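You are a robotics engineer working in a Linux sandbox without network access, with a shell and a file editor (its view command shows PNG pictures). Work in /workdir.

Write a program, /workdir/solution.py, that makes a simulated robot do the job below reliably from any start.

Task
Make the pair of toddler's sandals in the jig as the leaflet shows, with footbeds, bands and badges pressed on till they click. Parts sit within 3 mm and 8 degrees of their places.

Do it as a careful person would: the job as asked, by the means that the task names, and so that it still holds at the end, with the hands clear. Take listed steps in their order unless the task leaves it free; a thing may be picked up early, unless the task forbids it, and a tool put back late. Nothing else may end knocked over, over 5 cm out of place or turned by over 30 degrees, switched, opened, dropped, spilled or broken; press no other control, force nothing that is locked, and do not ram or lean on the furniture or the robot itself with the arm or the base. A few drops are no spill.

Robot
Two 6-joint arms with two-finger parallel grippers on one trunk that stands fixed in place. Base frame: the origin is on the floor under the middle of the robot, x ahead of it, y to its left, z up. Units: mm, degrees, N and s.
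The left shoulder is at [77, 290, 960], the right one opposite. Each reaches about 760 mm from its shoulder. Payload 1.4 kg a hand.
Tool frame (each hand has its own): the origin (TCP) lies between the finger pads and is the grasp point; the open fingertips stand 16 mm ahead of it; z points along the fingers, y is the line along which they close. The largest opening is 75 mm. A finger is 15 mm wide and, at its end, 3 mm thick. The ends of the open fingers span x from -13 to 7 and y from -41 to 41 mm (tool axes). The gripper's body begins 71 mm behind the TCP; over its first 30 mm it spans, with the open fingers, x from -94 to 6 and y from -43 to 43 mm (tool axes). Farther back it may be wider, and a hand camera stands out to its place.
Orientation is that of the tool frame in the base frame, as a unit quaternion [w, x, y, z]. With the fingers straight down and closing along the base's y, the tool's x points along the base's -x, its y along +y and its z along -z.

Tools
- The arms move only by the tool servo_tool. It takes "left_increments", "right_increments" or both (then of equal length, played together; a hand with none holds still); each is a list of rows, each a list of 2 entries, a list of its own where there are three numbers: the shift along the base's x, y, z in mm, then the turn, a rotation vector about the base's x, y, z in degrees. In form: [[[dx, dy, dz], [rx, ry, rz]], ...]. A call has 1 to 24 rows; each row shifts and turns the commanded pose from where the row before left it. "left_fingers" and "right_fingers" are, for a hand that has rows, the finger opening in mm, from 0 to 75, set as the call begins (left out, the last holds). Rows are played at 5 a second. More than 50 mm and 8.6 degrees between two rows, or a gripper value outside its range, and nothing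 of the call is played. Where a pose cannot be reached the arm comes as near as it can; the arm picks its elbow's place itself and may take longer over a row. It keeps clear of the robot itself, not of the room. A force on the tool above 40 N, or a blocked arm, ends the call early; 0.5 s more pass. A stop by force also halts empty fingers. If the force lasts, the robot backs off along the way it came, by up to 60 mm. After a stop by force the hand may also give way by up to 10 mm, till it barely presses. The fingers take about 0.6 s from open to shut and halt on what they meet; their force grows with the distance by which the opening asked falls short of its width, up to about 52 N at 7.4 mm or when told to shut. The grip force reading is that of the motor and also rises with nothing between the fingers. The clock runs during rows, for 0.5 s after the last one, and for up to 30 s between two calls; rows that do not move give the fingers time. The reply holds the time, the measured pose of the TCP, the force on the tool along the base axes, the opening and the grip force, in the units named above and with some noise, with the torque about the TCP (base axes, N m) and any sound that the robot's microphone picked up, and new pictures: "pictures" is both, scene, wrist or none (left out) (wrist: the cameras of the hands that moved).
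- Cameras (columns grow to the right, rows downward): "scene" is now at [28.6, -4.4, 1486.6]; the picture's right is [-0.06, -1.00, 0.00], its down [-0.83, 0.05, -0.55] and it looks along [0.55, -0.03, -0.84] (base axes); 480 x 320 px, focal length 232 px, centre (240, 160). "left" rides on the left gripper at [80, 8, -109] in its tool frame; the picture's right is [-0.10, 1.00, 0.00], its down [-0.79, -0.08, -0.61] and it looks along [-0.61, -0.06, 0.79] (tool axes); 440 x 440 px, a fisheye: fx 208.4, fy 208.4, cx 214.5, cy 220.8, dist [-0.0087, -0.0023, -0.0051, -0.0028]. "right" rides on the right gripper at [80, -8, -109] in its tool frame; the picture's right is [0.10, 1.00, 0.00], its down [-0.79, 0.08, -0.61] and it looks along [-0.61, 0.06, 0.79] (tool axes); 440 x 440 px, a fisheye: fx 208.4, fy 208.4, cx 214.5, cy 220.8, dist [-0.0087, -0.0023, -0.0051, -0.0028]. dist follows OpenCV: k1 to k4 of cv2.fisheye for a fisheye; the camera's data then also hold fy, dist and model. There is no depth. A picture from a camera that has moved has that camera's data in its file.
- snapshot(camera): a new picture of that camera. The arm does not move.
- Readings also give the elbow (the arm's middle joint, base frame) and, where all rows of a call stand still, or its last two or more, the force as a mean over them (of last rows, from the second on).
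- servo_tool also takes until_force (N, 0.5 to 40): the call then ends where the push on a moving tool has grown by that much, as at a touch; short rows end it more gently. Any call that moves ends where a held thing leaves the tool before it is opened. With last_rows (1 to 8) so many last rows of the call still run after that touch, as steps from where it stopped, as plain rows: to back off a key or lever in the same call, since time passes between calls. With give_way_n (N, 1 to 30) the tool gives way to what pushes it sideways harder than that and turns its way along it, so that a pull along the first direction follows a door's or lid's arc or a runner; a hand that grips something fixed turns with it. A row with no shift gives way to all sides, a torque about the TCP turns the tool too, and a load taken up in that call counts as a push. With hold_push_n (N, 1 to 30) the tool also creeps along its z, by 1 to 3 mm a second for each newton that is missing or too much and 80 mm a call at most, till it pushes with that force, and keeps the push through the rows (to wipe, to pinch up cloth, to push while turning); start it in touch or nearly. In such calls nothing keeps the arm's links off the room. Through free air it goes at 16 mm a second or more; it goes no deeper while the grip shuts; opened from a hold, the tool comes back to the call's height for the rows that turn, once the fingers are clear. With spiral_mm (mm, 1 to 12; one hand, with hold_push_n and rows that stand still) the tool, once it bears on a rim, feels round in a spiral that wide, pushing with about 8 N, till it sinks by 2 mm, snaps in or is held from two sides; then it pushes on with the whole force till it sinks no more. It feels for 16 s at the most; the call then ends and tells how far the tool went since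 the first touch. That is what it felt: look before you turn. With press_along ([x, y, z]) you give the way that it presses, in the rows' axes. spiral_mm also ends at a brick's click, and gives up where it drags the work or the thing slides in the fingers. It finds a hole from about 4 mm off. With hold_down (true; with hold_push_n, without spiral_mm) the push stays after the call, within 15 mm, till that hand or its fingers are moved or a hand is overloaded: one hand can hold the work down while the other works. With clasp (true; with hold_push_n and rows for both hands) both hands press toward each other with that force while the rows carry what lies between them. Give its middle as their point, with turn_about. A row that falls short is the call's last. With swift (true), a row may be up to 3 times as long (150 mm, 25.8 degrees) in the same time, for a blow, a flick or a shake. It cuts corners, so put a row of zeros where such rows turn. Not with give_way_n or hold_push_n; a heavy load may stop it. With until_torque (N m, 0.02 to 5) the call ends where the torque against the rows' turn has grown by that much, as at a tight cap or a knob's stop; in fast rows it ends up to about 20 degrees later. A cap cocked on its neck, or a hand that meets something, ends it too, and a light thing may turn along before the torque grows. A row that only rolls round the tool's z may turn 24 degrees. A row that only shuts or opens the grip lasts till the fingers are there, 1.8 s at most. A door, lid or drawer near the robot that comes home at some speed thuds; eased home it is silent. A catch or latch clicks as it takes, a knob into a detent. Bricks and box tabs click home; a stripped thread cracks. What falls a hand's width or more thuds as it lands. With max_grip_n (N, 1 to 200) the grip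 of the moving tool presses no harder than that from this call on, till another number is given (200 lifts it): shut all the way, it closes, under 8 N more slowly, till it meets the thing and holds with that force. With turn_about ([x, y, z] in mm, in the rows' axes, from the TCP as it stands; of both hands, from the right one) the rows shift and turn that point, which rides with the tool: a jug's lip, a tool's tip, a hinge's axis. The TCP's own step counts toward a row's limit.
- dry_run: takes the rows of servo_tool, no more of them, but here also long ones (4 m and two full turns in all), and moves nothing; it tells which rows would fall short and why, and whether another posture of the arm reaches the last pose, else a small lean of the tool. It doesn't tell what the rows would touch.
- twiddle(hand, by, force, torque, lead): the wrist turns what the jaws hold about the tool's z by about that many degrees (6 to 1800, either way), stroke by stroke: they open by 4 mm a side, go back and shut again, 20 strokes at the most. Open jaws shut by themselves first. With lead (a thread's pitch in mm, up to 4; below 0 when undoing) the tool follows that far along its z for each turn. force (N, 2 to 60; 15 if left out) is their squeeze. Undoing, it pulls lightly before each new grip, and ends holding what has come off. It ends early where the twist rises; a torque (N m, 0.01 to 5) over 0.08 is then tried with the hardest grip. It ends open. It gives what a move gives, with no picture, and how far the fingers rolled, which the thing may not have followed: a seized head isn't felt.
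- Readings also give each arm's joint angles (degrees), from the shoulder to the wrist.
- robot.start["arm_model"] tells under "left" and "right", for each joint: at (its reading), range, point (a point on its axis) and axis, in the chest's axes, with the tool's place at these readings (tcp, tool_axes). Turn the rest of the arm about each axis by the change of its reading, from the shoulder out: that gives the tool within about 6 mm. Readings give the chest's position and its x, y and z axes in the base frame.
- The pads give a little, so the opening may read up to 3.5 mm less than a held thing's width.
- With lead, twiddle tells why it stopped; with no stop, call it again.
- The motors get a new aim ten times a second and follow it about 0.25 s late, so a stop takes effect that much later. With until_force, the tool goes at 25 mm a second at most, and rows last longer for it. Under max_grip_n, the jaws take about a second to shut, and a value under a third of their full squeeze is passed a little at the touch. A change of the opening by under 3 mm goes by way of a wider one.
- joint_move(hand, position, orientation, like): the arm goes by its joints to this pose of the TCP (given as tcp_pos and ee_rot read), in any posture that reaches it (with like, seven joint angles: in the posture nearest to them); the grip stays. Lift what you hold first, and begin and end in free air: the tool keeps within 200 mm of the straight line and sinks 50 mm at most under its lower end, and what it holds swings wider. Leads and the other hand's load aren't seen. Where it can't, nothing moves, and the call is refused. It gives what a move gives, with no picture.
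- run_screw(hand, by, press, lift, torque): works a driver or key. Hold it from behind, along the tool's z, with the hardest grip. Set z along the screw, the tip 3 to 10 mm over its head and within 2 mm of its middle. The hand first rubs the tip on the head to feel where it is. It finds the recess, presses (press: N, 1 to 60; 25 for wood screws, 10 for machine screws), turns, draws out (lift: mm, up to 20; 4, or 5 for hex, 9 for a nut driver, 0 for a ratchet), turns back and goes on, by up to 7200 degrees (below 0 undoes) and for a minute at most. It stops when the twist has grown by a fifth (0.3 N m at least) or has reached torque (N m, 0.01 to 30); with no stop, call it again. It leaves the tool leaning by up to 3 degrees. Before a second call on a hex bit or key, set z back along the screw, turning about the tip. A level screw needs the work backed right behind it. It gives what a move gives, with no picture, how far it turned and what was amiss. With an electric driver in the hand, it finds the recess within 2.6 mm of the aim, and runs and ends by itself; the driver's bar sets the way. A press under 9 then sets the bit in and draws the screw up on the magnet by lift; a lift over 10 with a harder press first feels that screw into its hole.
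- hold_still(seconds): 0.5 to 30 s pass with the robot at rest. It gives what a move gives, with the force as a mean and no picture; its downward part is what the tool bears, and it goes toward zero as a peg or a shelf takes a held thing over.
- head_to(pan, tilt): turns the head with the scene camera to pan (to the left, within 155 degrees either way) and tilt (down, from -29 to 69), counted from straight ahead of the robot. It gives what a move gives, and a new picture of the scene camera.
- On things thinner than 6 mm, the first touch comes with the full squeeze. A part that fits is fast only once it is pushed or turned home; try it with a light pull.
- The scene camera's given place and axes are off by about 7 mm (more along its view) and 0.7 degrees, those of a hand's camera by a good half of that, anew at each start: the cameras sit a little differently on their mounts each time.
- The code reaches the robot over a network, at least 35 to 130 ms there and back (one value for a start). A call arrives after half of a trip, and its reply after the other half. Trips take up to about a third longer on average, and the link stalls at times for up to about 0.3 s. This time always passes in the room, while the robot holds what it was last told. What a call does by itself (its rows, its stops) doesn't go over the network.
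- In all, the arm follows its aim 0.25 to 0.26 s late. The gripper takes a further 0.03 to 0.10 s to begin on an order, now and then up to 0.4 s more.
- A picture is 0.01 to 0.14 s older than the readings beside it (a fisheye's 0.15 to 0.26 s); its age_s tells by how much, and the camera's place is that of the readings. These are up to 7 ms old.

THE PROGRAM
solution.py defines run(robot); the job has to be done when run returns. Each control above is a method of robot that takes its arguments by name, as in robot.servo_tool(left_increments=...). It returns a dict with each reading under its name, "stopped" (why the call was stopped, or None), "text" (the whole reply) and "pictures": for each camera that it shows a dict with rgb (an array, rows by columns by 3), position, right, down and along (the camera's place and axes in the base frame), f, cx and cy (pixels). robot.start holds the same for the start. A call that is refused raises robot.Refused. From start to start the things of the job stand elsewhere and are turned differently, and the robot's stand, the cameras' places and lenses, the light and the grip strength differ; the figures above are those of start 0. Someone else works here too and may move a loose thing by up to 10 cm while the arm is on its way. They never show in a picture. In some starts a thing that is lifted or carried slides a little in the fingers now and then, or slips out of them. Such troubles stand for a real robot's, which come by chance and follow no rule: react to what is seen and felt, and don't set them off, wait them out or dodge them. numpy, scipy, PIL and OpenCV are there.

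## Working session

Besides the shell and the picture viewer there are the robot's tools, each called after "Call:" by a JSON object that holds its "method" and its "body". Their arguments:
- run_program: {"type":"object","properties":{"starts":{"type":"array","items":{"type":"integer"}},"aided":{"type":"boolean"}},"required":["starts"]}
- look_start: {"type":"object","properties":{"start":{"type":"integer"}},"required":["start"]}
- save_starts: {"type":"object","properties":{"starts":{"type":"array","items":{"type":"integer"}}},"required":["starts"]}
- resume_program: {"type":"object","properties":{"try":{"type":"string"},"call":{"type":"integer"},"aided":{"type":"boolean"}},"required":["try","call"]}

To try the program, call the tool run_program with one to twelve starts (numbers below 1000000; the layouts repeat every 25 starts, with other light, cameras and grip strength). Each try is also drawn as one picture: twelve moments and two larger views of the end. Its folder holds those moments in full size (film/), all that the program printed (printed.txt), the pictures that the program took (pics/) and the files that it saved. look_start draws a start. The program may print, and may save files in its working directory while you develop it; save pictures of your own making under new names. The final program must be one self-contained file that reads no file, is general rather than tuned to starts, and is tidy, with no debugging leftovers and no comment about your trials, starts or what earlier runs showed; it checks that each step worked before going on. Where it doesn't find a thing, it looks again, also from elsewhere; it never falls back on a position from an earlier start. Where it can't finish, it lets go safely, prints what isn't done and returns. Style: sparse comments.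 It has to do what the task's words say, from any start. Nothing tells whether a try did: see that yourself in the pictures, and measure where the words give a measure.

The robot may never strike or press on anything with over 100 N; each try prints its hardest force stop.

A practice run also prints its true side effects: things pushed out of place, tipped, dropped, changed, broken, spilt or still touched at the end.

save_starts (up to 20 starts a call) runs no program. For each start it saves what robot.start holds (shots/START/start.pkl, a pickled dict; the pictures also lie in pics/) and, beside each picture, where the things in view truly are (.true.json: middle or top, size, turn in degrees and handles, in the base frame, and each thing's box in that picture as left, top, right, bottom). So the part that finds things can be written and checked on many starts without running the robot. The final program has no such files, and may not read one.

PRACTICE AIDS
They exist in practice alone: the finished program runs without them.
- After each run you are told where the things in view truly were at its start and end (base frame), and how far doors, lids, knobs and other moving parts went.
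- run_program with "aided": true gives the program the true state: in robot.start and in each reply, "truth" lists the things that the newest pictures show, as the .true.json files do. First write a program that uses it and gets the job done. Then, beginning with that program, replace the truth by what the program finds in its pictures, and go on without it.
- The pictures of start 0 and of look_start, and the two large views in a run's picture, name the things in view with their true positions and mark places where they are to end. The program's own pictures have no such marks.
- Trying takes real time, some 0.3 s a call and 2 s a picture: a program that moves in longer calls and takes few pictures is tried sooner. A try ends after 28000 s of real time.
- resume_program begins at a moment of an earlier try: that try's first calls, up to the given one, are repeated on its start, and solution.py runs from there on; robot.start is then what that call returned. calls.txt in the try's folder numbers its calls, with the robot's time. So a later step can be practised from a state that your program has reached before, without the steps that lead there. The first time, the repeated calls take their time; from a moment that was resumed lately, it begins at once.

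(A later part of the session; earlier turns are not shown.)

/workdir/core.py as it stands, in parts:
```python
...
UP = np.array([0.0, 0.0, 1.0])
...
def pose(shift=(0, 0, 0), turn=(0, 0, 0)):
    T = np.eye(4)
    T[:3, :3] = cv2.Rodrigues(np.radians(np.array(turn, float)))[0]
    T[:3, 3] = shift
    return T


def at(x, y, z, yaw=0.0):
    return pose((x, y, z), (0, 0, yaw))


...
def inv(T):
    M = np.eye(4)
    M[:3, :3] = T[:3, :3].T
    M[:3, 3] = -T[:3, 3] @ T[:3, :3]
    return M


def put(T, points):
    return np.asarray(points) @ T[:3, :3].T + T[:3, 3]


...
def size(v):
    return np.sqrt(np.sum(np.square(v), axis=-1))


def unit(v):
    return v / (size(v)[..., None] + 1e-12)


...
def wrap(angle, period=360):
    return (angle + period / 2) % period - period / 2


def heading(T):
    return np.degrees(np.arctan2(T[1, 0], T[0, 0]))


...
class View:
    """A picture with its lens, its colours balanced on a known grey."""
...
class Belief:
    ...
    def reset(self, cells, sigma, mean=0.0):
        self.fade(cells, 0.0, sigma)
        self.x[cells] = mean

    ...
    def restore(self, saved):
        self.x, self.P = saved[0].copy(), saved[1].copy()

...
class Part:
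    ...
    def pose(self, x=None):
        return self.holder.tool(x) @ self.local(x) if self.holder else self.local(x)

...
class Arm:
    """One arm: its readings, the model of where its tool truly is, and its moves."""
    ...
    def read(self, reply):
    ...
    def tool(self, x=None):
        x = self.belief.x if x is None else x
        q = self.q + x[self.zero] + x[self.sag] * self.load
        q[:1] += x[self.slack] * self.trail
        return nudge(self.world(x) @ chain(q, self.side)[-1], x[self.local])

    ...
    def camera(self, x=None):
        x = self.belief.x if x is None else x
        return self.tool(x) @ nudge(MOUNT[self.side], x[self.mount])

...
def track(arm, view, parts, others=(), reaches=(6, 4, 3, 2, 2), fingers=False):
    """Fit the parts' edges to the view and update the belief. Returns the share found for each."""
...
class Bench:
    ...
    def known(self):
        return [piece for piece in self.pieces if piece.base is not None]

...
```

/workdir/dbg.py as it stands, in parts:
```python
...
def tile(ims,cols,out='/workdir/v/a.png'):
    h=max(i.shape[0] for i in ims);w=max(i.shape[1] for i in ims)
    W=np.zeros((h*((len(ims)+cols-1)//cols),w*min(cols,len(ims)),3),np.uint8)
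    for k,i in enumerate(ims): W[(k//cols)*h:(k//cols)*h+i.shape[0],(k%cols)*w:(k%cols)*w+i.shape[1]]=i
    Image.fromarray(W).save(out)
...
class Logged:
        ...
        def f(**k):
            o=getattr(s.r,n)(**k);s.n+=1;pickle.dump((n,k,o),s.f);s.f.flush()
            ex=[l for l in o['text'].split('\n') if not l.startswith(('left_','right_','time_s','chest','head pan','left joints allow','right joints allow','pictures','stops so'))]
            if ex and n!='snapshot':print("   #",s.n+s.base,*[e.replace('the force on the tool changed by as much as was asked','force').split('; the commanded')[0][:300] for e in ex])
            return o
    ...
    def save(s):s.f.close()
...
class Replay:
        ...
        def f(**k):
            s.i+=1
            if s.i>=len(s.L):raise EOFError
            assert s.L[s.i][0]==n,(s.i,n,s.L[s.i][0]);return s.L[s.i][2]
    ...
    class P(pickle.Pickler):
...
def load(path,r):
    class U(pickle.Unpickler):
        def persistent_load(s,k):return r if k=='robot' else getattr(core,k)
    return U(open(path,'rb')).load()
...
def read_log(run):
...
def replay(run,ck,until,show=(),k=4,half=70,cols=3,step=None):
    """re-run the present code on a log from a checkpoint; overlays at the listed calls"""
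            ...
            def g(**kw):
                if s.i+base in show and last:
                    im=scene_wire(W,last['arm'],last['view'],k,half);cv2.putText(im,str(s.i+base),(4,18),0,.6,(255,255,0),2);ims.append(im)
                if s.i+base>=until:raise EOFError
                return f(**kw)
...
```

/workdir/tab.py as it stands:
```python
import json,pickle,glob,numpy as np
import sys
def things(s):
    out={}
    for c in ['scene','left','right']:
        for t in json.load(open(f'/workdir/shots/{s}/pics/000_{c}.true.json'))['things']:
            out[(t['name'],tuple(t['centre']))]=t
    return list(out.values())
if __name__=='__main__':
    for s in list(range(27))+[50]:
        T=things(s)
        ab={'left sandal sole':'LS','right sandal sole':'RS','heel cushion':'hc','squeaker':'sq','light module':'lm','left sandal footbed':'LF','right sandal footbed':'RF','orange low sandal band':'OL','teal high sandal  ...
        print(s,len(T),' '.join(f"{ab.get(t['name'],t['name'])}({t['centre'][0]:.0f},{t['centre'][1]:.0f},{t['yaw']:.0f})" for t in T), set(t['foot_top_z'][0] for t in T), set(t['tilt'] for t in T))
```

```bash
cd /workdir && cat >> dbg.py <<'E'
def true_state(W,o,start_truth):
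    """compare beliefs with the truth in a reply"""
    if not o.get('truth') or W.jig is None:return {}
    b=[t['centre'] for t in start_truth if 'star' in t['name']]
    if not b:return {}
    J=at(b[0][0]+176,b[0][1]+30.6,740)@inv(W.jig);out={}
    for p in W.known():
        key=p.name.split()[-1]
        C=[t for t in o['truth'] if key in t['name'] and (key!='band' or p.shape.colour in t['name'] and p.name.split()[1] in t['name']) and (key not in('sole','footbed') or p.name.split()[0] in t['name']) and (key!='badge' or p.name.split()[1] in t['name']) and (key!='module' or 'light' in t['name'])]
        if not C:continue
        M=J@p.pose();c=put(M,p.shape.middle);t=min(C,key=lambda t:size(c-t['centre']))
        out[p]=f"err {np.round(c-t['centre'],1)} yaw {wrap(heading(M)-t['yaw']-90,p.shape.period or 1):.0f} tilt {np.degrees(np.arccos(min(M[2,2],1))):.0f}/{t['tilt']} z {t['centre'][2]:.0f}"
    return out
def spy_truth(get):
    """print the true error after each fit; get() gives the worker and the start's truth"""
    snap=Arm.snapshot;last={}
    def spy(a):
        r=a.robot;f=r.snapshot
        class R:
            def snapshot(s,**k):last['o']=f(**k);return last['o']
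        a.robot=R()
        try:return snap(a)
        finally:a.robot=r
    Arm.snapshot=spy
    for name in('refit','confirm'):
        def wrapf(g):
            def h(W,arm,view,piece,*a,**k):
                try:return g(W,arm,view,piece,*a,**k)
                finally:
                    t=true_state(W,last['o'],get()).get(piece)
                    if t:print('      TRUE',t)
            return h
        setattr(Bench,name,wrapf(getattr(Bench,name)))
E
cat > t19.py <<'E'
from dbg import *
from tab import things
run,ck,until=sys.argv[1],int(sys.argv[2]),int(sys.argv[3])
spy_truth(lambda:things(int(run.split('_')[1])%25))
show=[int(x) for x in sys.argv[4].split(',')] if len(sys.argv)>4 else []
replay(run,ck,until,show,*[int(x) for x in sys.argv[5:]])
E
python3 t19.py 021_0 131 157 138,145,147,153,155 6 45 3 | cut -c1-150; python3 t19.py 021_3 114 309 | grep -A1 -E "^(refit|confirm)" | grep -v '^--' | cut -c1-110 | paste - - | sed 's/ \+/ /g'
```

```text
plan left light module left 49 30 False
confirm left light module 0.92 [492.46 353.6  747.71]
      TRUE err [-0.5  1.9  0.3] yaw -0 tilt 0/0 z 748
confirm left light module 0.82 [490.94 353.12 747.73]
      TRUE err [-2.   1.5  0.3] yaw -1 tilt 0/0 z 748
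grip 28.9 30 [-1.44 -0.26 -1.66 -0.27  0.32  0.21]
refit left light module 0.88 (0, 0) [ 1.11  0.18 -0.73 -0.09  9.32  0.45]
      TRUE err [-3.2  3.5 -0.3] yaw -0 tilt 9/0 z 803
watch {'jig': 0.98, 'rim': 0.08, 'left sole': 0.92, 'right sole': 0.91} [-0.24 -2.45 -0.48  0.06 -0.05 -0.33]
refit left light module 0.89 None [ 1.36  0.17 -1.3  -0.23  9.37  0.6 ]
      TRUE err [-5.5 -3.1  0.7] yaw -1 tilt 1/8 z 780
watch {'jig': 0.63, 'rim': 0.1, 'left sole': 0.73, 'right sole': 0.82} [ 1.03 -0.01 -1.66  0.02 -0.08 -0.13]
   near [ 0.43  0.5   9.55  0.32 -0.07  0.24]
refit left light module 0.76 None [ 1.27  0.13 -1.06 -0.39  9.06  0.78]
      TRUE err [-3.6  1.1 -2.7] yaw -0 tilt 4/13 z 780
watch {'jig': None, 'rim': 0.69, 'left sole': 0.45, 'right sole': 0.48} [ 0.59 -0.48 -1.11 -0.01 -0.11 -0.07]
   miss [10.85 -4.93  7.23 -1.13 -3.67  0.81] 8.22 [-0.6  0.   0.1] 0
refit left light module 0.2 None [ 1.24  0.12 -0.99 -0.39  9.1   0.78]
      TRUE err [-3.8  2.9 -5.3] yaw 1 tilt 9/18 z 780
the left light module sits badly in the fingers
confirm left light module 0.87 [369.8 289.79 747.72]	 TRUE err [-0.2 1. 0.3] yaw -1 tilt 0/0 z 748
confirm left light module 0.91 [370.75 290.49 747.78]	 TRUE err [0.8 1.7 0.4] yaw -1 tilt 0/0 z 748
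refit left light module 0.96 None [-0.39 -0.02 -0.53 0.08 0.54 0.03]	 TRUE err [0.9 1.6 0.9] yaw -0 tilt 1/0 z 801
refit left light module 0.65 (0, 0) [ 0.3 0.04 1.16 0.15 -4.05 -0.24]	 TRUE err [-0.5 -1.6 -0.6] yaw 0 tilt 4/1 z 779
refit left light module 0.92 None [-0.09 0.22 -0.05 -0.02 0. -0.18]	 TRUE err [ 0.3 0.2 -0.5] yaw -0 tilt 0/0 z 771
confirm left squeaker 0.95 [507.45 364.41 748. ]	 TRUE err [ 1.4 -0.4 0.6] yaw 0 tilt 0/0 z 748
confirm left squeaker 1.0 [506.85 365.17 748. ]	 TRUE err [0.8 0.4 0.6] yaw -0 tilt 0/0 z 748
refit left squeaker 1.1 None [-0.68 0.06 -0.44 -0.03 -0.06 0. ]	 TRUE err [ 1.6 1.4 -0.5] yaw -0 tilt 0/1 z 804
refit left squeaker 1.1 None [-0.64 0.01 -0.43 0.08 -0.02 -0.02]	 TRUE err [-0.5 -1.9 -0.3] yaw -0 tilt 0/1 z 785
refit left squeaker 1.04 None [ 0.74 0.17 0.2 -0.01 0.03 0. ]	 TRUE err [ 1.1 0.7 -0.3] yaw 0 tilt 0/0 z 771
confirm left heel cushion 0.99 [650.6 286.39 747.99]	 TRUE err [-0.4 -0.4 0.6] yaw 0 tilt 0/0 z 748
confirm left heel cushion 0.85 [649.38 287.09 747.96]	 TRUE err [-1.6 0.3 0.6] yaw 0 tilt 0/0 z 748
refit left heel cushion 0.95 (0, 0) [-2.86 -0.16 -1.47 0.03 -4.67 0.01]	 TRUE err [0.9 2.2 0.4] yaw 0 tilt 5/1 z 808
refit left heel cushion 1.04 None [-2.79 -0.22 -1.52 0.03 -5.64 -0.11]	 TRUE err [-0.5 -0.4 0.1] yaw 0 tilt 1/5 z 783
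refit left heel cushion 0.98 None [-2.96 -0.17 -1.1 0.19 -5.76 -0.2 ]	 TRUE err [-0.7 -0.6 -0.4] yaw -0 tilt 0/7 z 777
refit left heel cushion 1.03 None [ 0.43 0.03 0.26 -0.02 -0.01 -0. ]	 TRUE err [ 0.1 0.5 -0.2] yaw -0 tilt 0/0 z 771
confirm right light module 0.9 [ 350.44 -440.86 747.71]	 TRUE err [ 3.4 -3.7 0.3] yaw 1 tilt 0/0 z 748
confirm right light module 0.91 [ 349.32 -441.22 747.75]	 TRUE err [ 2.3 -4. 0.4] yaw 0 tilt 0/0 z 748
refit right light module 0.82 (7, 0) [-1.74 0.06 -0.79 -0.02 6.68 -0.28]	 TRUE err [ 0.8 -0.9 0. ] yaw 1 tilt 7/1 z 802
refit right light module 0.8 None [-1.86 -0.04 -0.65 -0.2 7.33 -0.23]	 TRUE err [ 1.3 -0.2 0.1] yaw 1 tilt 1/6 z 781
refit right light module 0.72 (-3.5, 0) [-0.74 -0.23 0.52 -0.03 0.62 -0.33]	 TRUE err [ 1.2 -0.9 -2.6] yaw 1 tilt 7/8 z 777
refit right light module 0.84 None [-0.51 -0.07 -0.23 -0.19 -0.81 -0.42]	 TRUE err [ 0.4 0.2 -2.5] yaw 1 tilt 11/11 z 776
refit right light module 0.79 (3.5, 0) [-2.42 -0.03 -1.52 -0.17 14.39 -0.52]	 TRUE err [1.1 0.1 3.1] yaw 1 tilt 5/10 z 785
refit right light module 0.87 (0, 0) [-2.09 -0.06 -0.54 -0.17 9.86 -0.48]	 TRUE err [ 1.7 -0.8 -0.2] yaw 1 tilt 3/13 z 781
refit right light module 0.92 None [ 0.19 -0.19 0.13 0.03 0.01 0.05]	 TRUE err [ 0.4 -0.7 -0.7] yaw 1 tilt 0/0 z 771
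confirm right squeaker 0.98 [ 354.57 -365.7 748. ]	 TRUE err [ 1.6 -2.5 0.6] yaw -0 tilt 0/0 z 748
confirm right squeaker 0.99 [ 354.56 -365.96 747.99]	 TRUE err [ 1.6 -2.7 0.6] yaw -0 tilt 0/0 z 748
refit right squeaker 1.1 None [-0.74 -0.12 -0.43 0.02 -0.04 -0. ]	 TRUE err [ 1.4 -1.4 -0.8] yaw -0 tilt 0/1 z 803
refit right squeaker 1.07 None [-0.67 -0.09 -0.4 -0.05 -0.02 0.01]	 TRUE err [-0.1 0.7 -0.3] yaw -0 tilt 1/1 z 783
refit right squeaker 1.02 None [-0.04 0. -0.02 -0.01 -0. 0. ]	 TRUE err [ 0.8 -0.2 -0.6] yaw 0 tilt 0/0 z 771
confirm right heel cushion 0.05 [ 291.28 -418.48 748.01]	resight right heel cushion [(np.float64(0.98), np.float64(2.86), array([ 306.35, -425.45, 740. ]))]
confirm right heel cushion 0.96 [ 306.5 -425.53 748. ]	 TRUE err [-31.5 8.7 0.6] yaw -0 tilt 0/0 z 748
confirm right heel cushion 0 [ 306.5 -425.53 748. ]	resight right heel cushion [(np.float64(0.97), np.float64(2.5), array([ 348.72, -442.52, 740. ]))]
confirm right heel cushion 0.98 [ 348.23 -442.23 748. ]	 TRUE err [ 1.2 -4. 0.6] yaw -0 tilt 0/0 z 748
confirm right heel cushion 0.98 [ 348.91 -441.86 747.99]	 TRUE err [ 1.9 -3.7 0.6] yaw -0 tilt 0/0 z 748
confirm right heel cushion 0.97 [ 348.15 -441.77 747.98]	 TRUE err [ 1.2 -3.6 0.6] yaw -0 tilt 0/0 z 748
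refit right heel cushion 1.04 None [-0.39 -0.03 -0.22 -0.03 -0.06 0. ]	 TRUE err [ 0.7 -0.3 -0.9] yaw -0 tilt 0/1 z 801
refit right heel cushion 1.03 None [-0.3 -0.08 -0.13 -0.03 -0.21 -0. ]	 TRUE err [ 0.5 0.2 -0.2] yaw 0 tilt 0/1 z 785
refit right heel cushion 1.0 None [ 0.29 0.34 0.23 -0. -0.01 0. ]	 TRUE err [ 0.2 -1.1 -0.3] yaw 0 tilt 0/0 z 771
confirm left footbed 1.0 [506.1 231.82 746.97]	 TRUE err [0.1 0. 0.6] yaw 0 tilt 0/0 z 747
confirm left footbed 1.0 [506.09 231.9 746.98]	 TRUE err [0.1 0.1 0.6] yaw 0 tilt 0/0 z 747
refit left footbed 1.05 None [-0.05 -0.1 -0.03 -0.13 -0.17 -0.45]	 TRUE err [1.1 2.6 0. ] yaw -0 tilt 0/0 z 809
refit left footbed 1.02 None [-0.05 -0.1 0.02 -0.09 -0.16 -0.47]	 TRUE err [-0.3 -1.4 0.3] yaw -0 tilt 0/0 z 791
refit left footbed 1.07 None [-0.46 -1.07 0.28 -0.03 0.13 0.65]	 TRUE err [-0.3 -0.1 -0.4] yaw -1 tilt 0/0 z 777
confirm right footbed 0.98 [ 519.66 -435.52 747.01]	 TRUE err [ 0.7 -3.3 0.6] yaw -0 tilt 0/0 z 747
confirm right footbed 0.98 [ 519.91 -435.08 747.01]	 TRUE err [ 0.9 -2.9 0.6] yaw -0 tilt 0/0 z 747
refit right footbed 0.9 (0, -9) [-2.3 -0.54 1. -1.61 -2.09 -2.58]	 TRUE err [ 0.3 -2.2 -0.9] yaw -1 tilt 2/2 z 809
refit right footbed 0.94 None [-2.26 -0.49 0.99 -1.51 -1.98 -2.77]	 TRUE err [-0.4 -0.4 -1.2] yaw 0 tilt 0/1 z 793Traceback (most recent call last):
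  File "/workdir/t19.py", line 6, in <module>
    replay(run,ck,until,show,*[int(x) for x in sys.argv[5:]])
    ~~~~~~^^^^^^^^^^^^^^^^^^^^^^^^^^^^^^^^^^^^^^^^^^^^^^^^^^^
  File "/workdir/dbg.py", line 123, in replay
    if not p.done:W.fit(p)
                  ~~~~~^^^
  File "/workdir/core.py", line 1614, in fit
    self.advance(piece)
    ~~~~~~~~~~~~^^^^^^^
  File "/workdir/core.py", line 1582, in advance
    self.insert(piece)
    ~~~~~~~~~~~^^^^^^^
  File "/workdir/core.py", line 1520, in insert
    self.watch(arm)
    ~~~~~~~~~~^^^^^
  File "/workdir/core.py", line 1423, in watch
    view = arm.snapshot()
  File "/workdir/dbg.py", line 116, in spy
    v=snap(a);last.update(arm=a,view=v);return v
  File "/workdir/dbg.py", line 149, in spy
    try:return snap(a)
               ~~~~^^^
  File "/workdir/core.py", line 846, in snapshot
    reply = self.robot.snapshot(camera=self.name)
  File "/workdir/dbg.py", line 147, in snapshot
    def snapshot(s,**k):last['o']=f(**k);return last['o']
                                  ~^^^^^
  File "/workdir/dbg.py", line 110, in g
    return f(**kw)
  File "/workdir/dbg.py", line 55, in f
    assert s.L[s.i][0]==n,(s.i,n,s.L[s.i][0]);return s.L[s.i][2]
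           ^^^^^^^^^^^^^^
AssertionError: (307, 'snapshot', 'servo_tool')
```

```bash
cd /workdir && python3 t19.py 021_0 131 157 138,145,147 10 28 3 >/dev/null; cp v/a.png v/b.png;  python3 t19.py 021_3 185 217 192,198,200 10 28 3 > /dev/null; python3 -c "
from dbg import *
tile([np.array(Image.open('v/b.png')),np.array(Image.open('v/a.png'))],1)"
```

```text
(no output)
```

View /workdir/v/a.png

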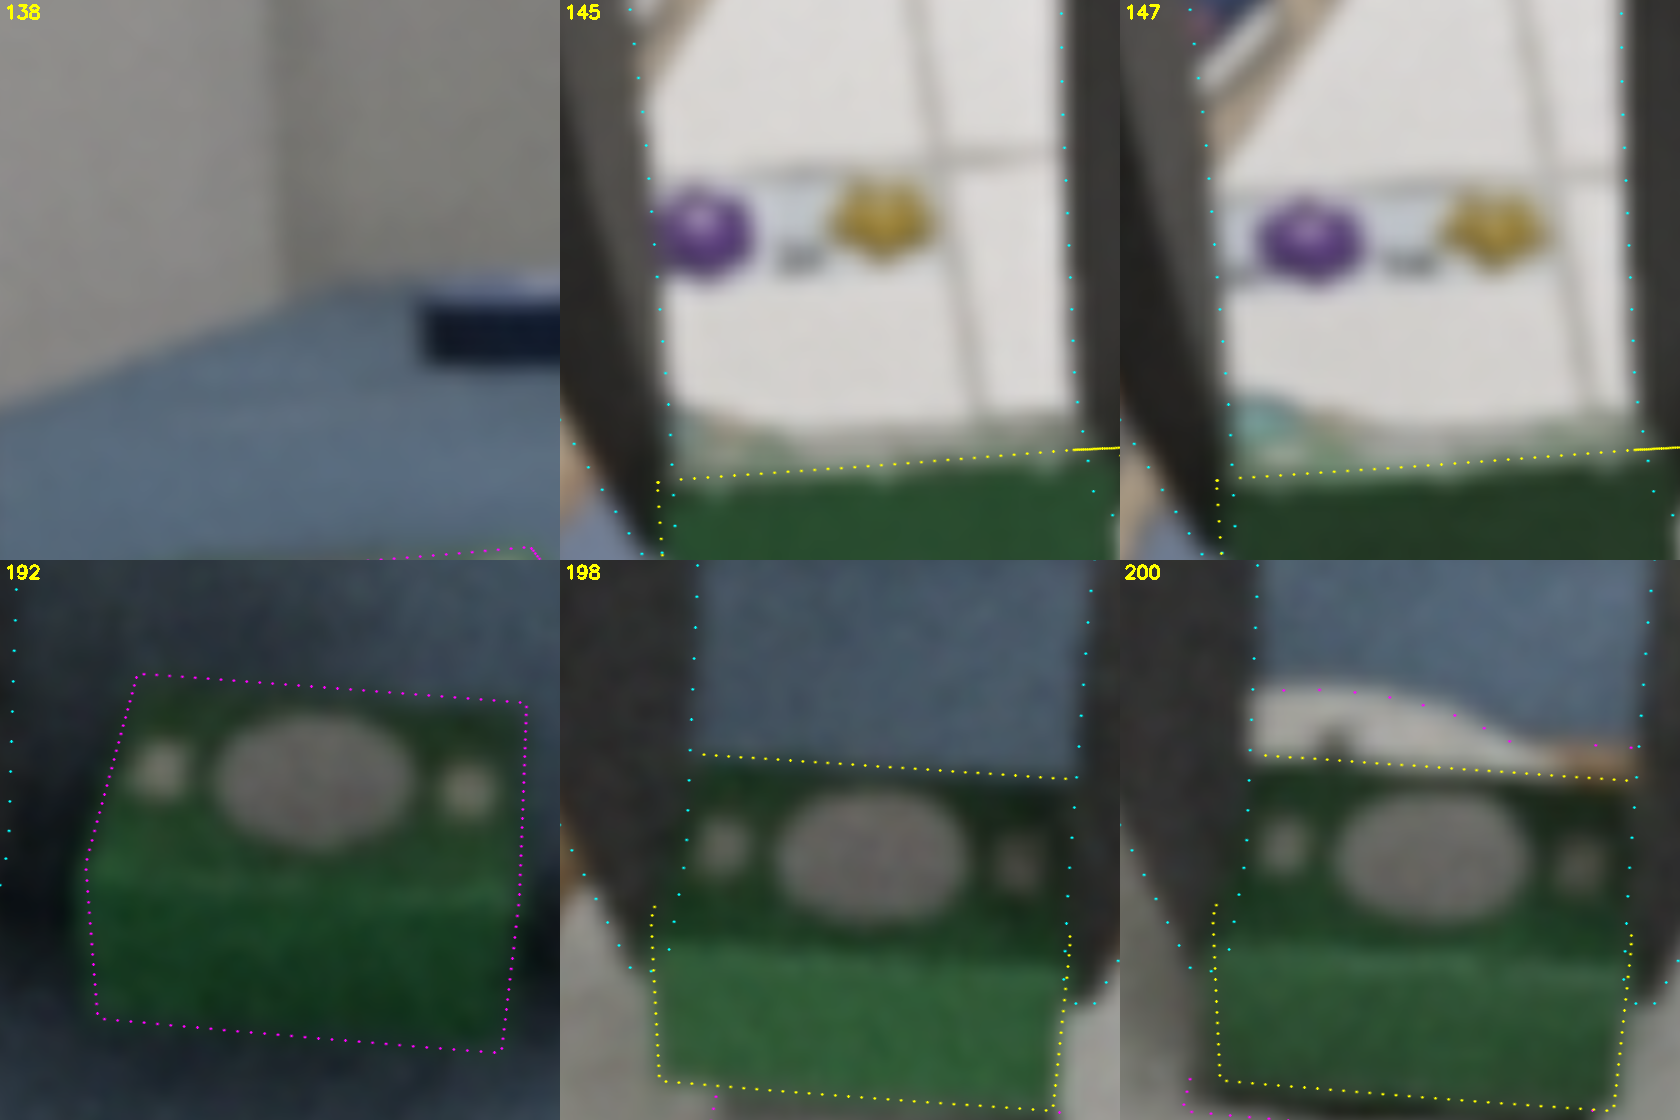

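```bash
cd /workdir && cat > t20.py <<'E'
# offline: replay all snapshots near the jig, and log the arm error with a loose local prior
from dbg import *
import contextlib
run=sys.argv[1];L,base=read_log(run);d=read_log.dir
cks=sorted(int(f[-8:-4]) for f in glob.glob(d+'/ck_*.pkl'))
rows=[]
class R:start=L[0][2]
W0=load(f'{d}/ck_{cks[-1]:04d}.pkl',R)
for a in W0.arms:a.reading=None;a.trail=0;a.read(L[0][2]);print(a.name,W0.belief.x[a.slack],W0.belief.x[a.zero],W0.belief.x[a.sag])
hist={'left':[],'right':[]}
for i,(n,k,o) in enumerate(L[:int(sys.argv[2])]):
    if n=='servo_tool':
        a=W0.arms['right_increments' in k];a.read(o);hist[a.name].append(a.q.copy())
    elif n=='snapshot' and k['camera']!='scene' and i:
        a=W0.arms[k['camera']=='right']
        if size(a.tool()[:2,3]-W0.jig[:2,3])>200:continue
        ck=max([c for c in cks if c<=i],default=cks[0]);W=load(f'{d}/ck_{ck:04d}.pkl',R)
        sv=W0.belief.save();W0.belief.x[a.slack]=0;W0.belief.P[:]=0;W0.belief.reset(a.local,(2,2,2,.3,.3,.3))
        parts=list(W0.fixed)
        for p,p0 in zip(W.pieces,W0.pieces):
            if p.done and not p.shape.small and not p.covered:parts.append(p0)
        v=View(o['pictures'][a.name],a.grey);v.T=a.camera();sh=track(a,v,parts,[],(6,4,3,2,2))
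        x=W0.belief.x[a.local];r=a.tool()[:3,3]-(60,300*a.side,0);r[2]=0;t=unit(np.cross(UP,r));e=-a.side*np.degrees(x[:3]@t/size(r))
        H=np.array(hist[a.name])[:,0]
        print(i,a.name[0],'e1 %5.2f'%e,'trail %5.2f'%a.trail,'dq1',np.diff(H)[-4:],'radial %5.2f z %5.2f'%(x[:3]@unit(r),x[2]),x[3:],'sd',np.sqrt(np.diag(W0.belief.P)[a.local][:3]))
        W0.belief.restore(sv)
E
python3 t20.py 021_3 390 | sort -s -k2,2
```

```text
left [0.08] [-2.07 -0.16 -0.26  0.38 -0.97 -5.71] [0.   0.06 0.03 0.53 0.6  0.  ]
right [0.09] [-1.3   0.19 -0.08  3.33 -0.06 -2.05] [0.   0.03 0.06 0.29 0.51 0.  ]
21 l e1 -0.12 trail -1.00 dq1 [44.25] radial -0.91 z  1.15 [-0.22  0.08  0.07] sd [0.6  0.59 0.89]
23 l e1 -0.07 trail -1.00 dq1 [44.25 15.7 ] radial  0.44 z  1.18 [ 0.13 -0.06  0.  ] sd [0.7  0.7  0.48]
26 l e1 -0.07 trail  1.00 dq1 [ 44.25  15.7  -29.87  -5.49] radial -1.01 z -0.74 [-0.06  0.05 -0.08] sd [0.46 0.58 0.38]
29 l e1 -0.21 trail -1.00 dq1 [-29.87  -5.49  10.4    2.89] radial  0.60 z  0.21 [0.06 0.12 0.16] sd [0.36 0.42 0.52]
32 l e1 -0.26 trail -1.00 dq1 [10.4   2.89 10.61  2.1 ] radial -0.65 z -0.20 [-0.29  0.06  0.19] sd [0.78 0.55 0.84]
35 l e1 -0.14 trail -1.00 dq1 [10.61  2.1   2.46  0.01] radial  0.61 z -0.07 [ 0.17 -0.01  0.13] sd [0.7  0.34 0.6 ]
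64 l e1  0.00 trail -1.00 dq1 [0.05 0.01 3.9  1.48] radial -0.35 z -1.16 [0.09 0.07 0.15] sd [0.47 1.15 1.33]
126 l e1 -0.03 trail -1.00 dq1 [-0.53  0.08 -0.   36.03] radial -0.25 z  0.25 [-0.46 -0.19 -0.3 ] sd [0.11 0.08 0.15]
128 l e1 -0.21 trail -1.00 dq1 [ 0.08 -0.   36.03  0.27] radial -0.22 z -0.73 [-0.47 -0.04 -0.19] sd [0.09 0.06 0.14]
138 l e1 -0.26 trail -1.00 dq1 [-0.02  0.01  0.09  0.05] radial -0.50 z -1.19 [-0.36 -0.07 -0.18] sd [0.1  0.07 0.15]
150 l e1 -0.01 trail -1.00 dq1 [ 0.23 -0.03  0.   50.09] radial -0.38 z  0.19 [-0.22 -0.08 -0.21] sd [0.15 0.14 0.26]
152 l e1  0.04 trail  1.00 dq1 [-0.03  0.   50.09 -0.57] radial -0.11 z  0.23 [-0.12 -0.09 -0.24] sd [0.13 0.13 0.23]
159 l e1 -0.35 trail -1.00 dq1 [ 0.07  0.03 -0.12  0.16] radial -0.28 z -0.21 [0.08 0.13 0.09] sd [0.14 0.13 0.24]
173 l e1  0.05 trail -1.00 dq1 [-0.28  0.01 -0.12 46.26] radial  0.26 z -0.78 [-0.31 -0.26 -0.08] sd [0.2  0.22 0.27]
175 l e1  0.06 trail -0.24 dq1 [ 0.01 -0.12 46.26 -0.12] radial  0.38 z -0.53 [-0.25 -0.2  -0.09] sd [0.18 0.19 0.23]
179 l e1 -0.14 trail -0.58 dq1 [-0.12  0.26 -0.08  0.01] radial  0.34 z -0.56 [-0.22 -0.27  0.23] sd [0.18 0.19 0.24]
185 l e1  0.14 trail  0.60 dq1 [-0.22 -0.03  0.07 -0.  ] radial -0.04 z -0.87 [-0.15  0.02 -0.26] sd [0.23 0.26 0.31]
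274 l e1  0.12 trail -1.00 dq1 [ 0.06 -0.01  0.05 33.16] radial  1.25 z  0.50 [-0.01  0.12 -0.57] sd [0.19 0.2  0.24]
276 l e1  0.13 trail  0.46 dq1 [-0.01  0.05 33.16 -0.24] radial  0.86 z  0.37 [-0.06  0.02 -0.43] sd [0.16 0.18 0.21]
285 l e1 -0.21 trail -1.00 dq1 [-0.08  0.13  0.08  0.03] radial -0.80 z -0.67 [-0.28  0.1  -0.09] sd [0.15 0.08 0.19]
321 l e1 -0.13 trail -1.00 dq1 [-0.04 -0.08 20.98  0.01] radial  0.39 z  0.13 [-0.21 -0.19 -0.15] sd [0.16 0.1  0.17]
323 l e1  0.04 trail -0.12 dq1 [-0.08 20.98  0.01 -0.14] radial -0.03 z -0.98 [-0.18 -0.13 -0.29] sd [0.14 0.07 0.15]
334 l e1  0.12 trail -0.83 dq1 [-0.05  0.03  0.01 -0.01] radial  0.22 z -0.88 [ 0.24 -0.1  -0.14] sd [0.16 0.08 0.15]
336 l e1  0.16 trail  1.00 dq1 [ 0.03  0.01 -0.01 -0.56] radial  0.70 z  0.29 [ 0.22 -0.31 -0.11] sd [0.15 0.08 0.15]
342 l e1  0.07 trail  0.81 dq1 [ 0.08  0.02 -0.04 -0.1 ] radial  0.51 z -0.20 [ 0.35 -0.22 -0.03] sd [0.19 0.11 0.15]
373 l e1 -0.05 trail -1.00 dq1 [ 0.03  0.13  0.06 53.3 ] radial  1.17 z  0.50 [ 0.09 -0.22  0.09] sd [0.14 0.09 0.12]
375 l e1  0.15 trail  0.65 dq1 [ 0.13  0.06 53.3  -0.27] radial  0.62 z -0.38 [ 0.06 -0.16 -0.03] sd [0.13 0.07 0.14]
380 l e1  0.06 trail  0.72 dq1 [-0.07 -0.05 -0.08  0.05] radial  0.97 z -0.45 [ 0.29 -0.08 -0.04] sd [0.19 0.09 0.12]
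5 r e1 -0.06 trail -1.00 dq1 [79.72] radial  0.52 z  0.86 [ 0.07  0.22 -0.07] sd [0.67 0.71 0.9 ]
7 r e1 -0.06 trail  1.00 dq1 [79.72 -9.71] radial -0.29 z -0.37 [ 0.06  0.02 -0.05] sd [0.4  0.53 0.72]
10 r e1 -0.15 trail -1.00 dq1 [79.72 -9.71 30.67  6.86] radial  1.04 z  0.85 [ 0.05  0.04 -0.02] sd [0.62 0.44 0.77]
13 r e1 -0.03 trail  1.00 dq1 [ 30.67   6.86 -36.18  -0.02] radial  0.38 z  0.29 [0.04 0.05 0.01] sd [0.7  0.58 0.87]
15 r e1 -0.11 trail -1.00 dq1 [  6.86 -36.18  -0.02   4.76] radial  0.78 z  0.19 [-0.2   0.1  -0.12] sd [0.63 0.69 0.86]
18 r e1 -0.19 trail -1.00 dq1 [-0.02  4.76  5.95  1.33] radial -0.60 z  0.02 [ 0.04  0.01 -0.17] sd [0.79 0.58 0.86]
46 r e1 -0.17 trail -1.00 dq1 [  5.95   1.33 -86.24  69.73] radial -0.14 z  0.47 [ 0.17  0.06 -0.09] sd [1.07 0.94 1.43]
48 r e1 -0.15 trail  1.00 dq1 [  1.33 -86.24  69.73 -12.53] radial -1.86 z  0.62 [0.14 0.08 0.22] sd [1.05 0.81 1.48]
74 r e1  0.00 trail -1.00 dq1 [-16.55 -15.69  83.22  16.78] radial -0.67 z  0.50 [0.   0.04 0.16] sd [0.61 0.17 0.65]
76 r e1 -0.05 trail -1.00 dq1 [-15.69  83.22  16.78   0.1 ] radial -0.98 z  0.73 [-0.03  0.11  0.07] sd [0.64 0.13 0.63]
82 r e1  0.14 trail  1.00 dq1 [-0.41  0.09  0.02 -6.26] radial  0.31 z  0.33 [-0.11 -0.03  0.17] sd [0.22 0.18 0.26]
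84 r e1  0.06 trail  1.00 dq1 [ 0.09  0.02 -6.26 -0.18] radial  0.33 z  0.17 [-0.01 -0.09  0.17] sd [0.17 0.15 0.22]
88 r e1 -0.12 trail -0.31 dq1 [-0.18  0.38  0.16 -0.11] radial  0.17 z  0.10 [-0.06 -0.14 -0.09] sd [0.16 0.13 0.2 ]
91 r e1 -0.12 trail -1.00 dq1 [ 0.16 -0.11  0.09  0.04] radial  0.66 z -1.04 [-0.76 -0.14 -0.27] sd [0.13 0.08 0.18]
93 r e1 -0.02 trail  1.00 dq1 [ -0.11   0.09   0.04 -39.42] radial -0.34 z -0.06 [ 0.13  0.08 -0.13] sd [0.42 0.45 0.79]
95 r e1 -0.17 trail -1.00 dq1 [  0.09   0.04 -39.42   0.35] radial -0.85 z -0.02 [ 0.16  0.1  -0.36] sd [0.5  0.47 0.75]
102 r e1  0.24 trail -1.00 dq1 [-0.05  0.04  0.21 21.17] radial  0.17 z  1.00 [-0.21  0.13  0.32] sd [0.19 0.21 0.23]
104 r e1  0.21 trail  0.75 dq1 [ 0.04  0.21 21.17 -0.29] radial  0.00 z  1.18 [-0.18  0.15  0.04] sd [0.15 0.15 0.22]
111 r e1 -0.08 trail -1.00 dq1 [-0.06 -0.01  0.01  0.05] radial -0.31 z  1.14 [-0.1   0.03 -0.23] sd [0.13 0.12 0.19]
114 r e1  0.22 trail -0.35 dq1 [ 0.01  0.05 -0.07 -0.03] radial -0.86 z  0.13 [-0.04  0.22 -0.01] sd [0.15 0.08 0.2 ]
198 r e1  0.02 trail -1.00 dq1 [-0.04  0.08 -0.04 46.86] radial -1.07 z -0.19 [ 0.03 -0.37 -0.37] sd [0.13 0.09 0.19]
200 r e1  0.00 trail -1.00 dq1 [ 0.08 -0.04 46.86  0.83] radial -1.54 z -0.67 [-0.13 -0.08 -0.24] sd [0.1  0.07 0.17]
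204 r e1  0.14 trail  0.20 dq1 [ 0.83  0.28 -0.06 -0.13] radial -1.20 z -0.06 [-0.08 -0.14 -0.05] sd [0.09 0.07 0.14]
206 r e1 -0.04 trail -1.00 dq1 [ 0.28 -0.06 -0.13  0.35] radial -0.25 z  1.20 [-0.19 -0.29 -0.54] sd [0.09 0.07 0.14]
209 r e1 -0.18 trail -0.89 dq1 [-0.13  0.35 -0.03  0.02] radial  0.27 z -1.31 [-0.05 -0.02 -0.19] sd [0.13 0.11 0.18]
211 r e1 -0.09 trail -1.00 dq1 [ 0.35 -0.03  0.02  1.21] radial -0.14 z -1.06 [-0.11  0.09 -0.03] sd [0.08 0.06 0.14]
218 r e1  0.08 trail  0.91 dq1 [ 0.04 -0.06  0.01  0.  ] radial -0.22 z -1.11 [-0.07  0.05  0.1 ] sd [0.11 0.08 0.15]
230 r e1  0.17 trail -1.00 dq1 [-0.03  0.07  0.01 35.76] radial  0.38 z -0.43 [-0.06 -0.16  0.11] sd [0.13 0.12 0.26]
232 r e1  0.10 trail  0.43 dq1 [ 0.07  0.01 35.76 -0.24] radial  0.44 z -0.24 [-0.05 -0.14  0.08] sd [0.11 0.09 0.22]
239 r e1 -0.22 trail -0.63 dq1 [-0.04  0.13 -0.01 -0.05] radial -0.09 z -0.77 [-0.1  -0.05 -0.18] sd [0.12 0.1  0.24]
256 r e1 -0.07 trail -1.00 dq1 [-0.32  0.05 -0.12 52.23] radial  0.27 z  0.12 [-0.05 -0.08 -0.12] sd [0.21 0.15 0.38]
258 r e1 -0.21 trail -1.00 dq1 [ 0.05 -0.12 52.23  0.55] radial -0.02 z -0.04 [ 0.09 -0.   -0.34] sd [0.21 0.14 0.34]
264 r e1 -0.25 trail -0.50 dq1 [-0.02 -0.08 -0.28  0.25] radial -0.53 z -0.65 [ 0.04 -0.12 -0.32] sd [0.21 0.15 0.36]
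296 r e1  0.19 trail -1.00 dq1 [ 0.32 -0.09 -0.07 38.83] radial -0.17 z  0.41 [0.1  0.21 0.22] sd [0.22 0.19 0.26]
298 r e1  0.20 trail -0.61 dq1 [-0.09 -0.07 38.83 -0.06] radial  0.20 z  0.61 [-0.03  0.22  0.42] sd [0.19 0.2  0.22]
309 r e1  0.03 trail -0.65 dq1 [ 0.05  0.46  0.04 -0.06] radial -0.15 z -0.06 [-0.25  0.24 -0.1 ] sd [0.15 0.09 0.21]
352 r e1  0.11 trail -1.00 dq1 [ 0.22  0.    0.02 14.6 ] radial -0.12 z  0.44 [-0.08  0.   -0.11] sd [0.15 0.09 0.19]
354 r e1 -0.09 trail -1.00 dq1 [ 0.    0.02 14.6   0.29] radial -0.16 z  0.14 [-0.18 -0.05 -0.34] sd [0.12 0.07 0.18]
361 r e1  0.04 trail  1.00 dq1 [-0.12 -0.12 -0.05 -0.12] radial  0.11 z -0.53 [-0.12  0.1  -0.12] sd [0.16 0.09 0.15]
```

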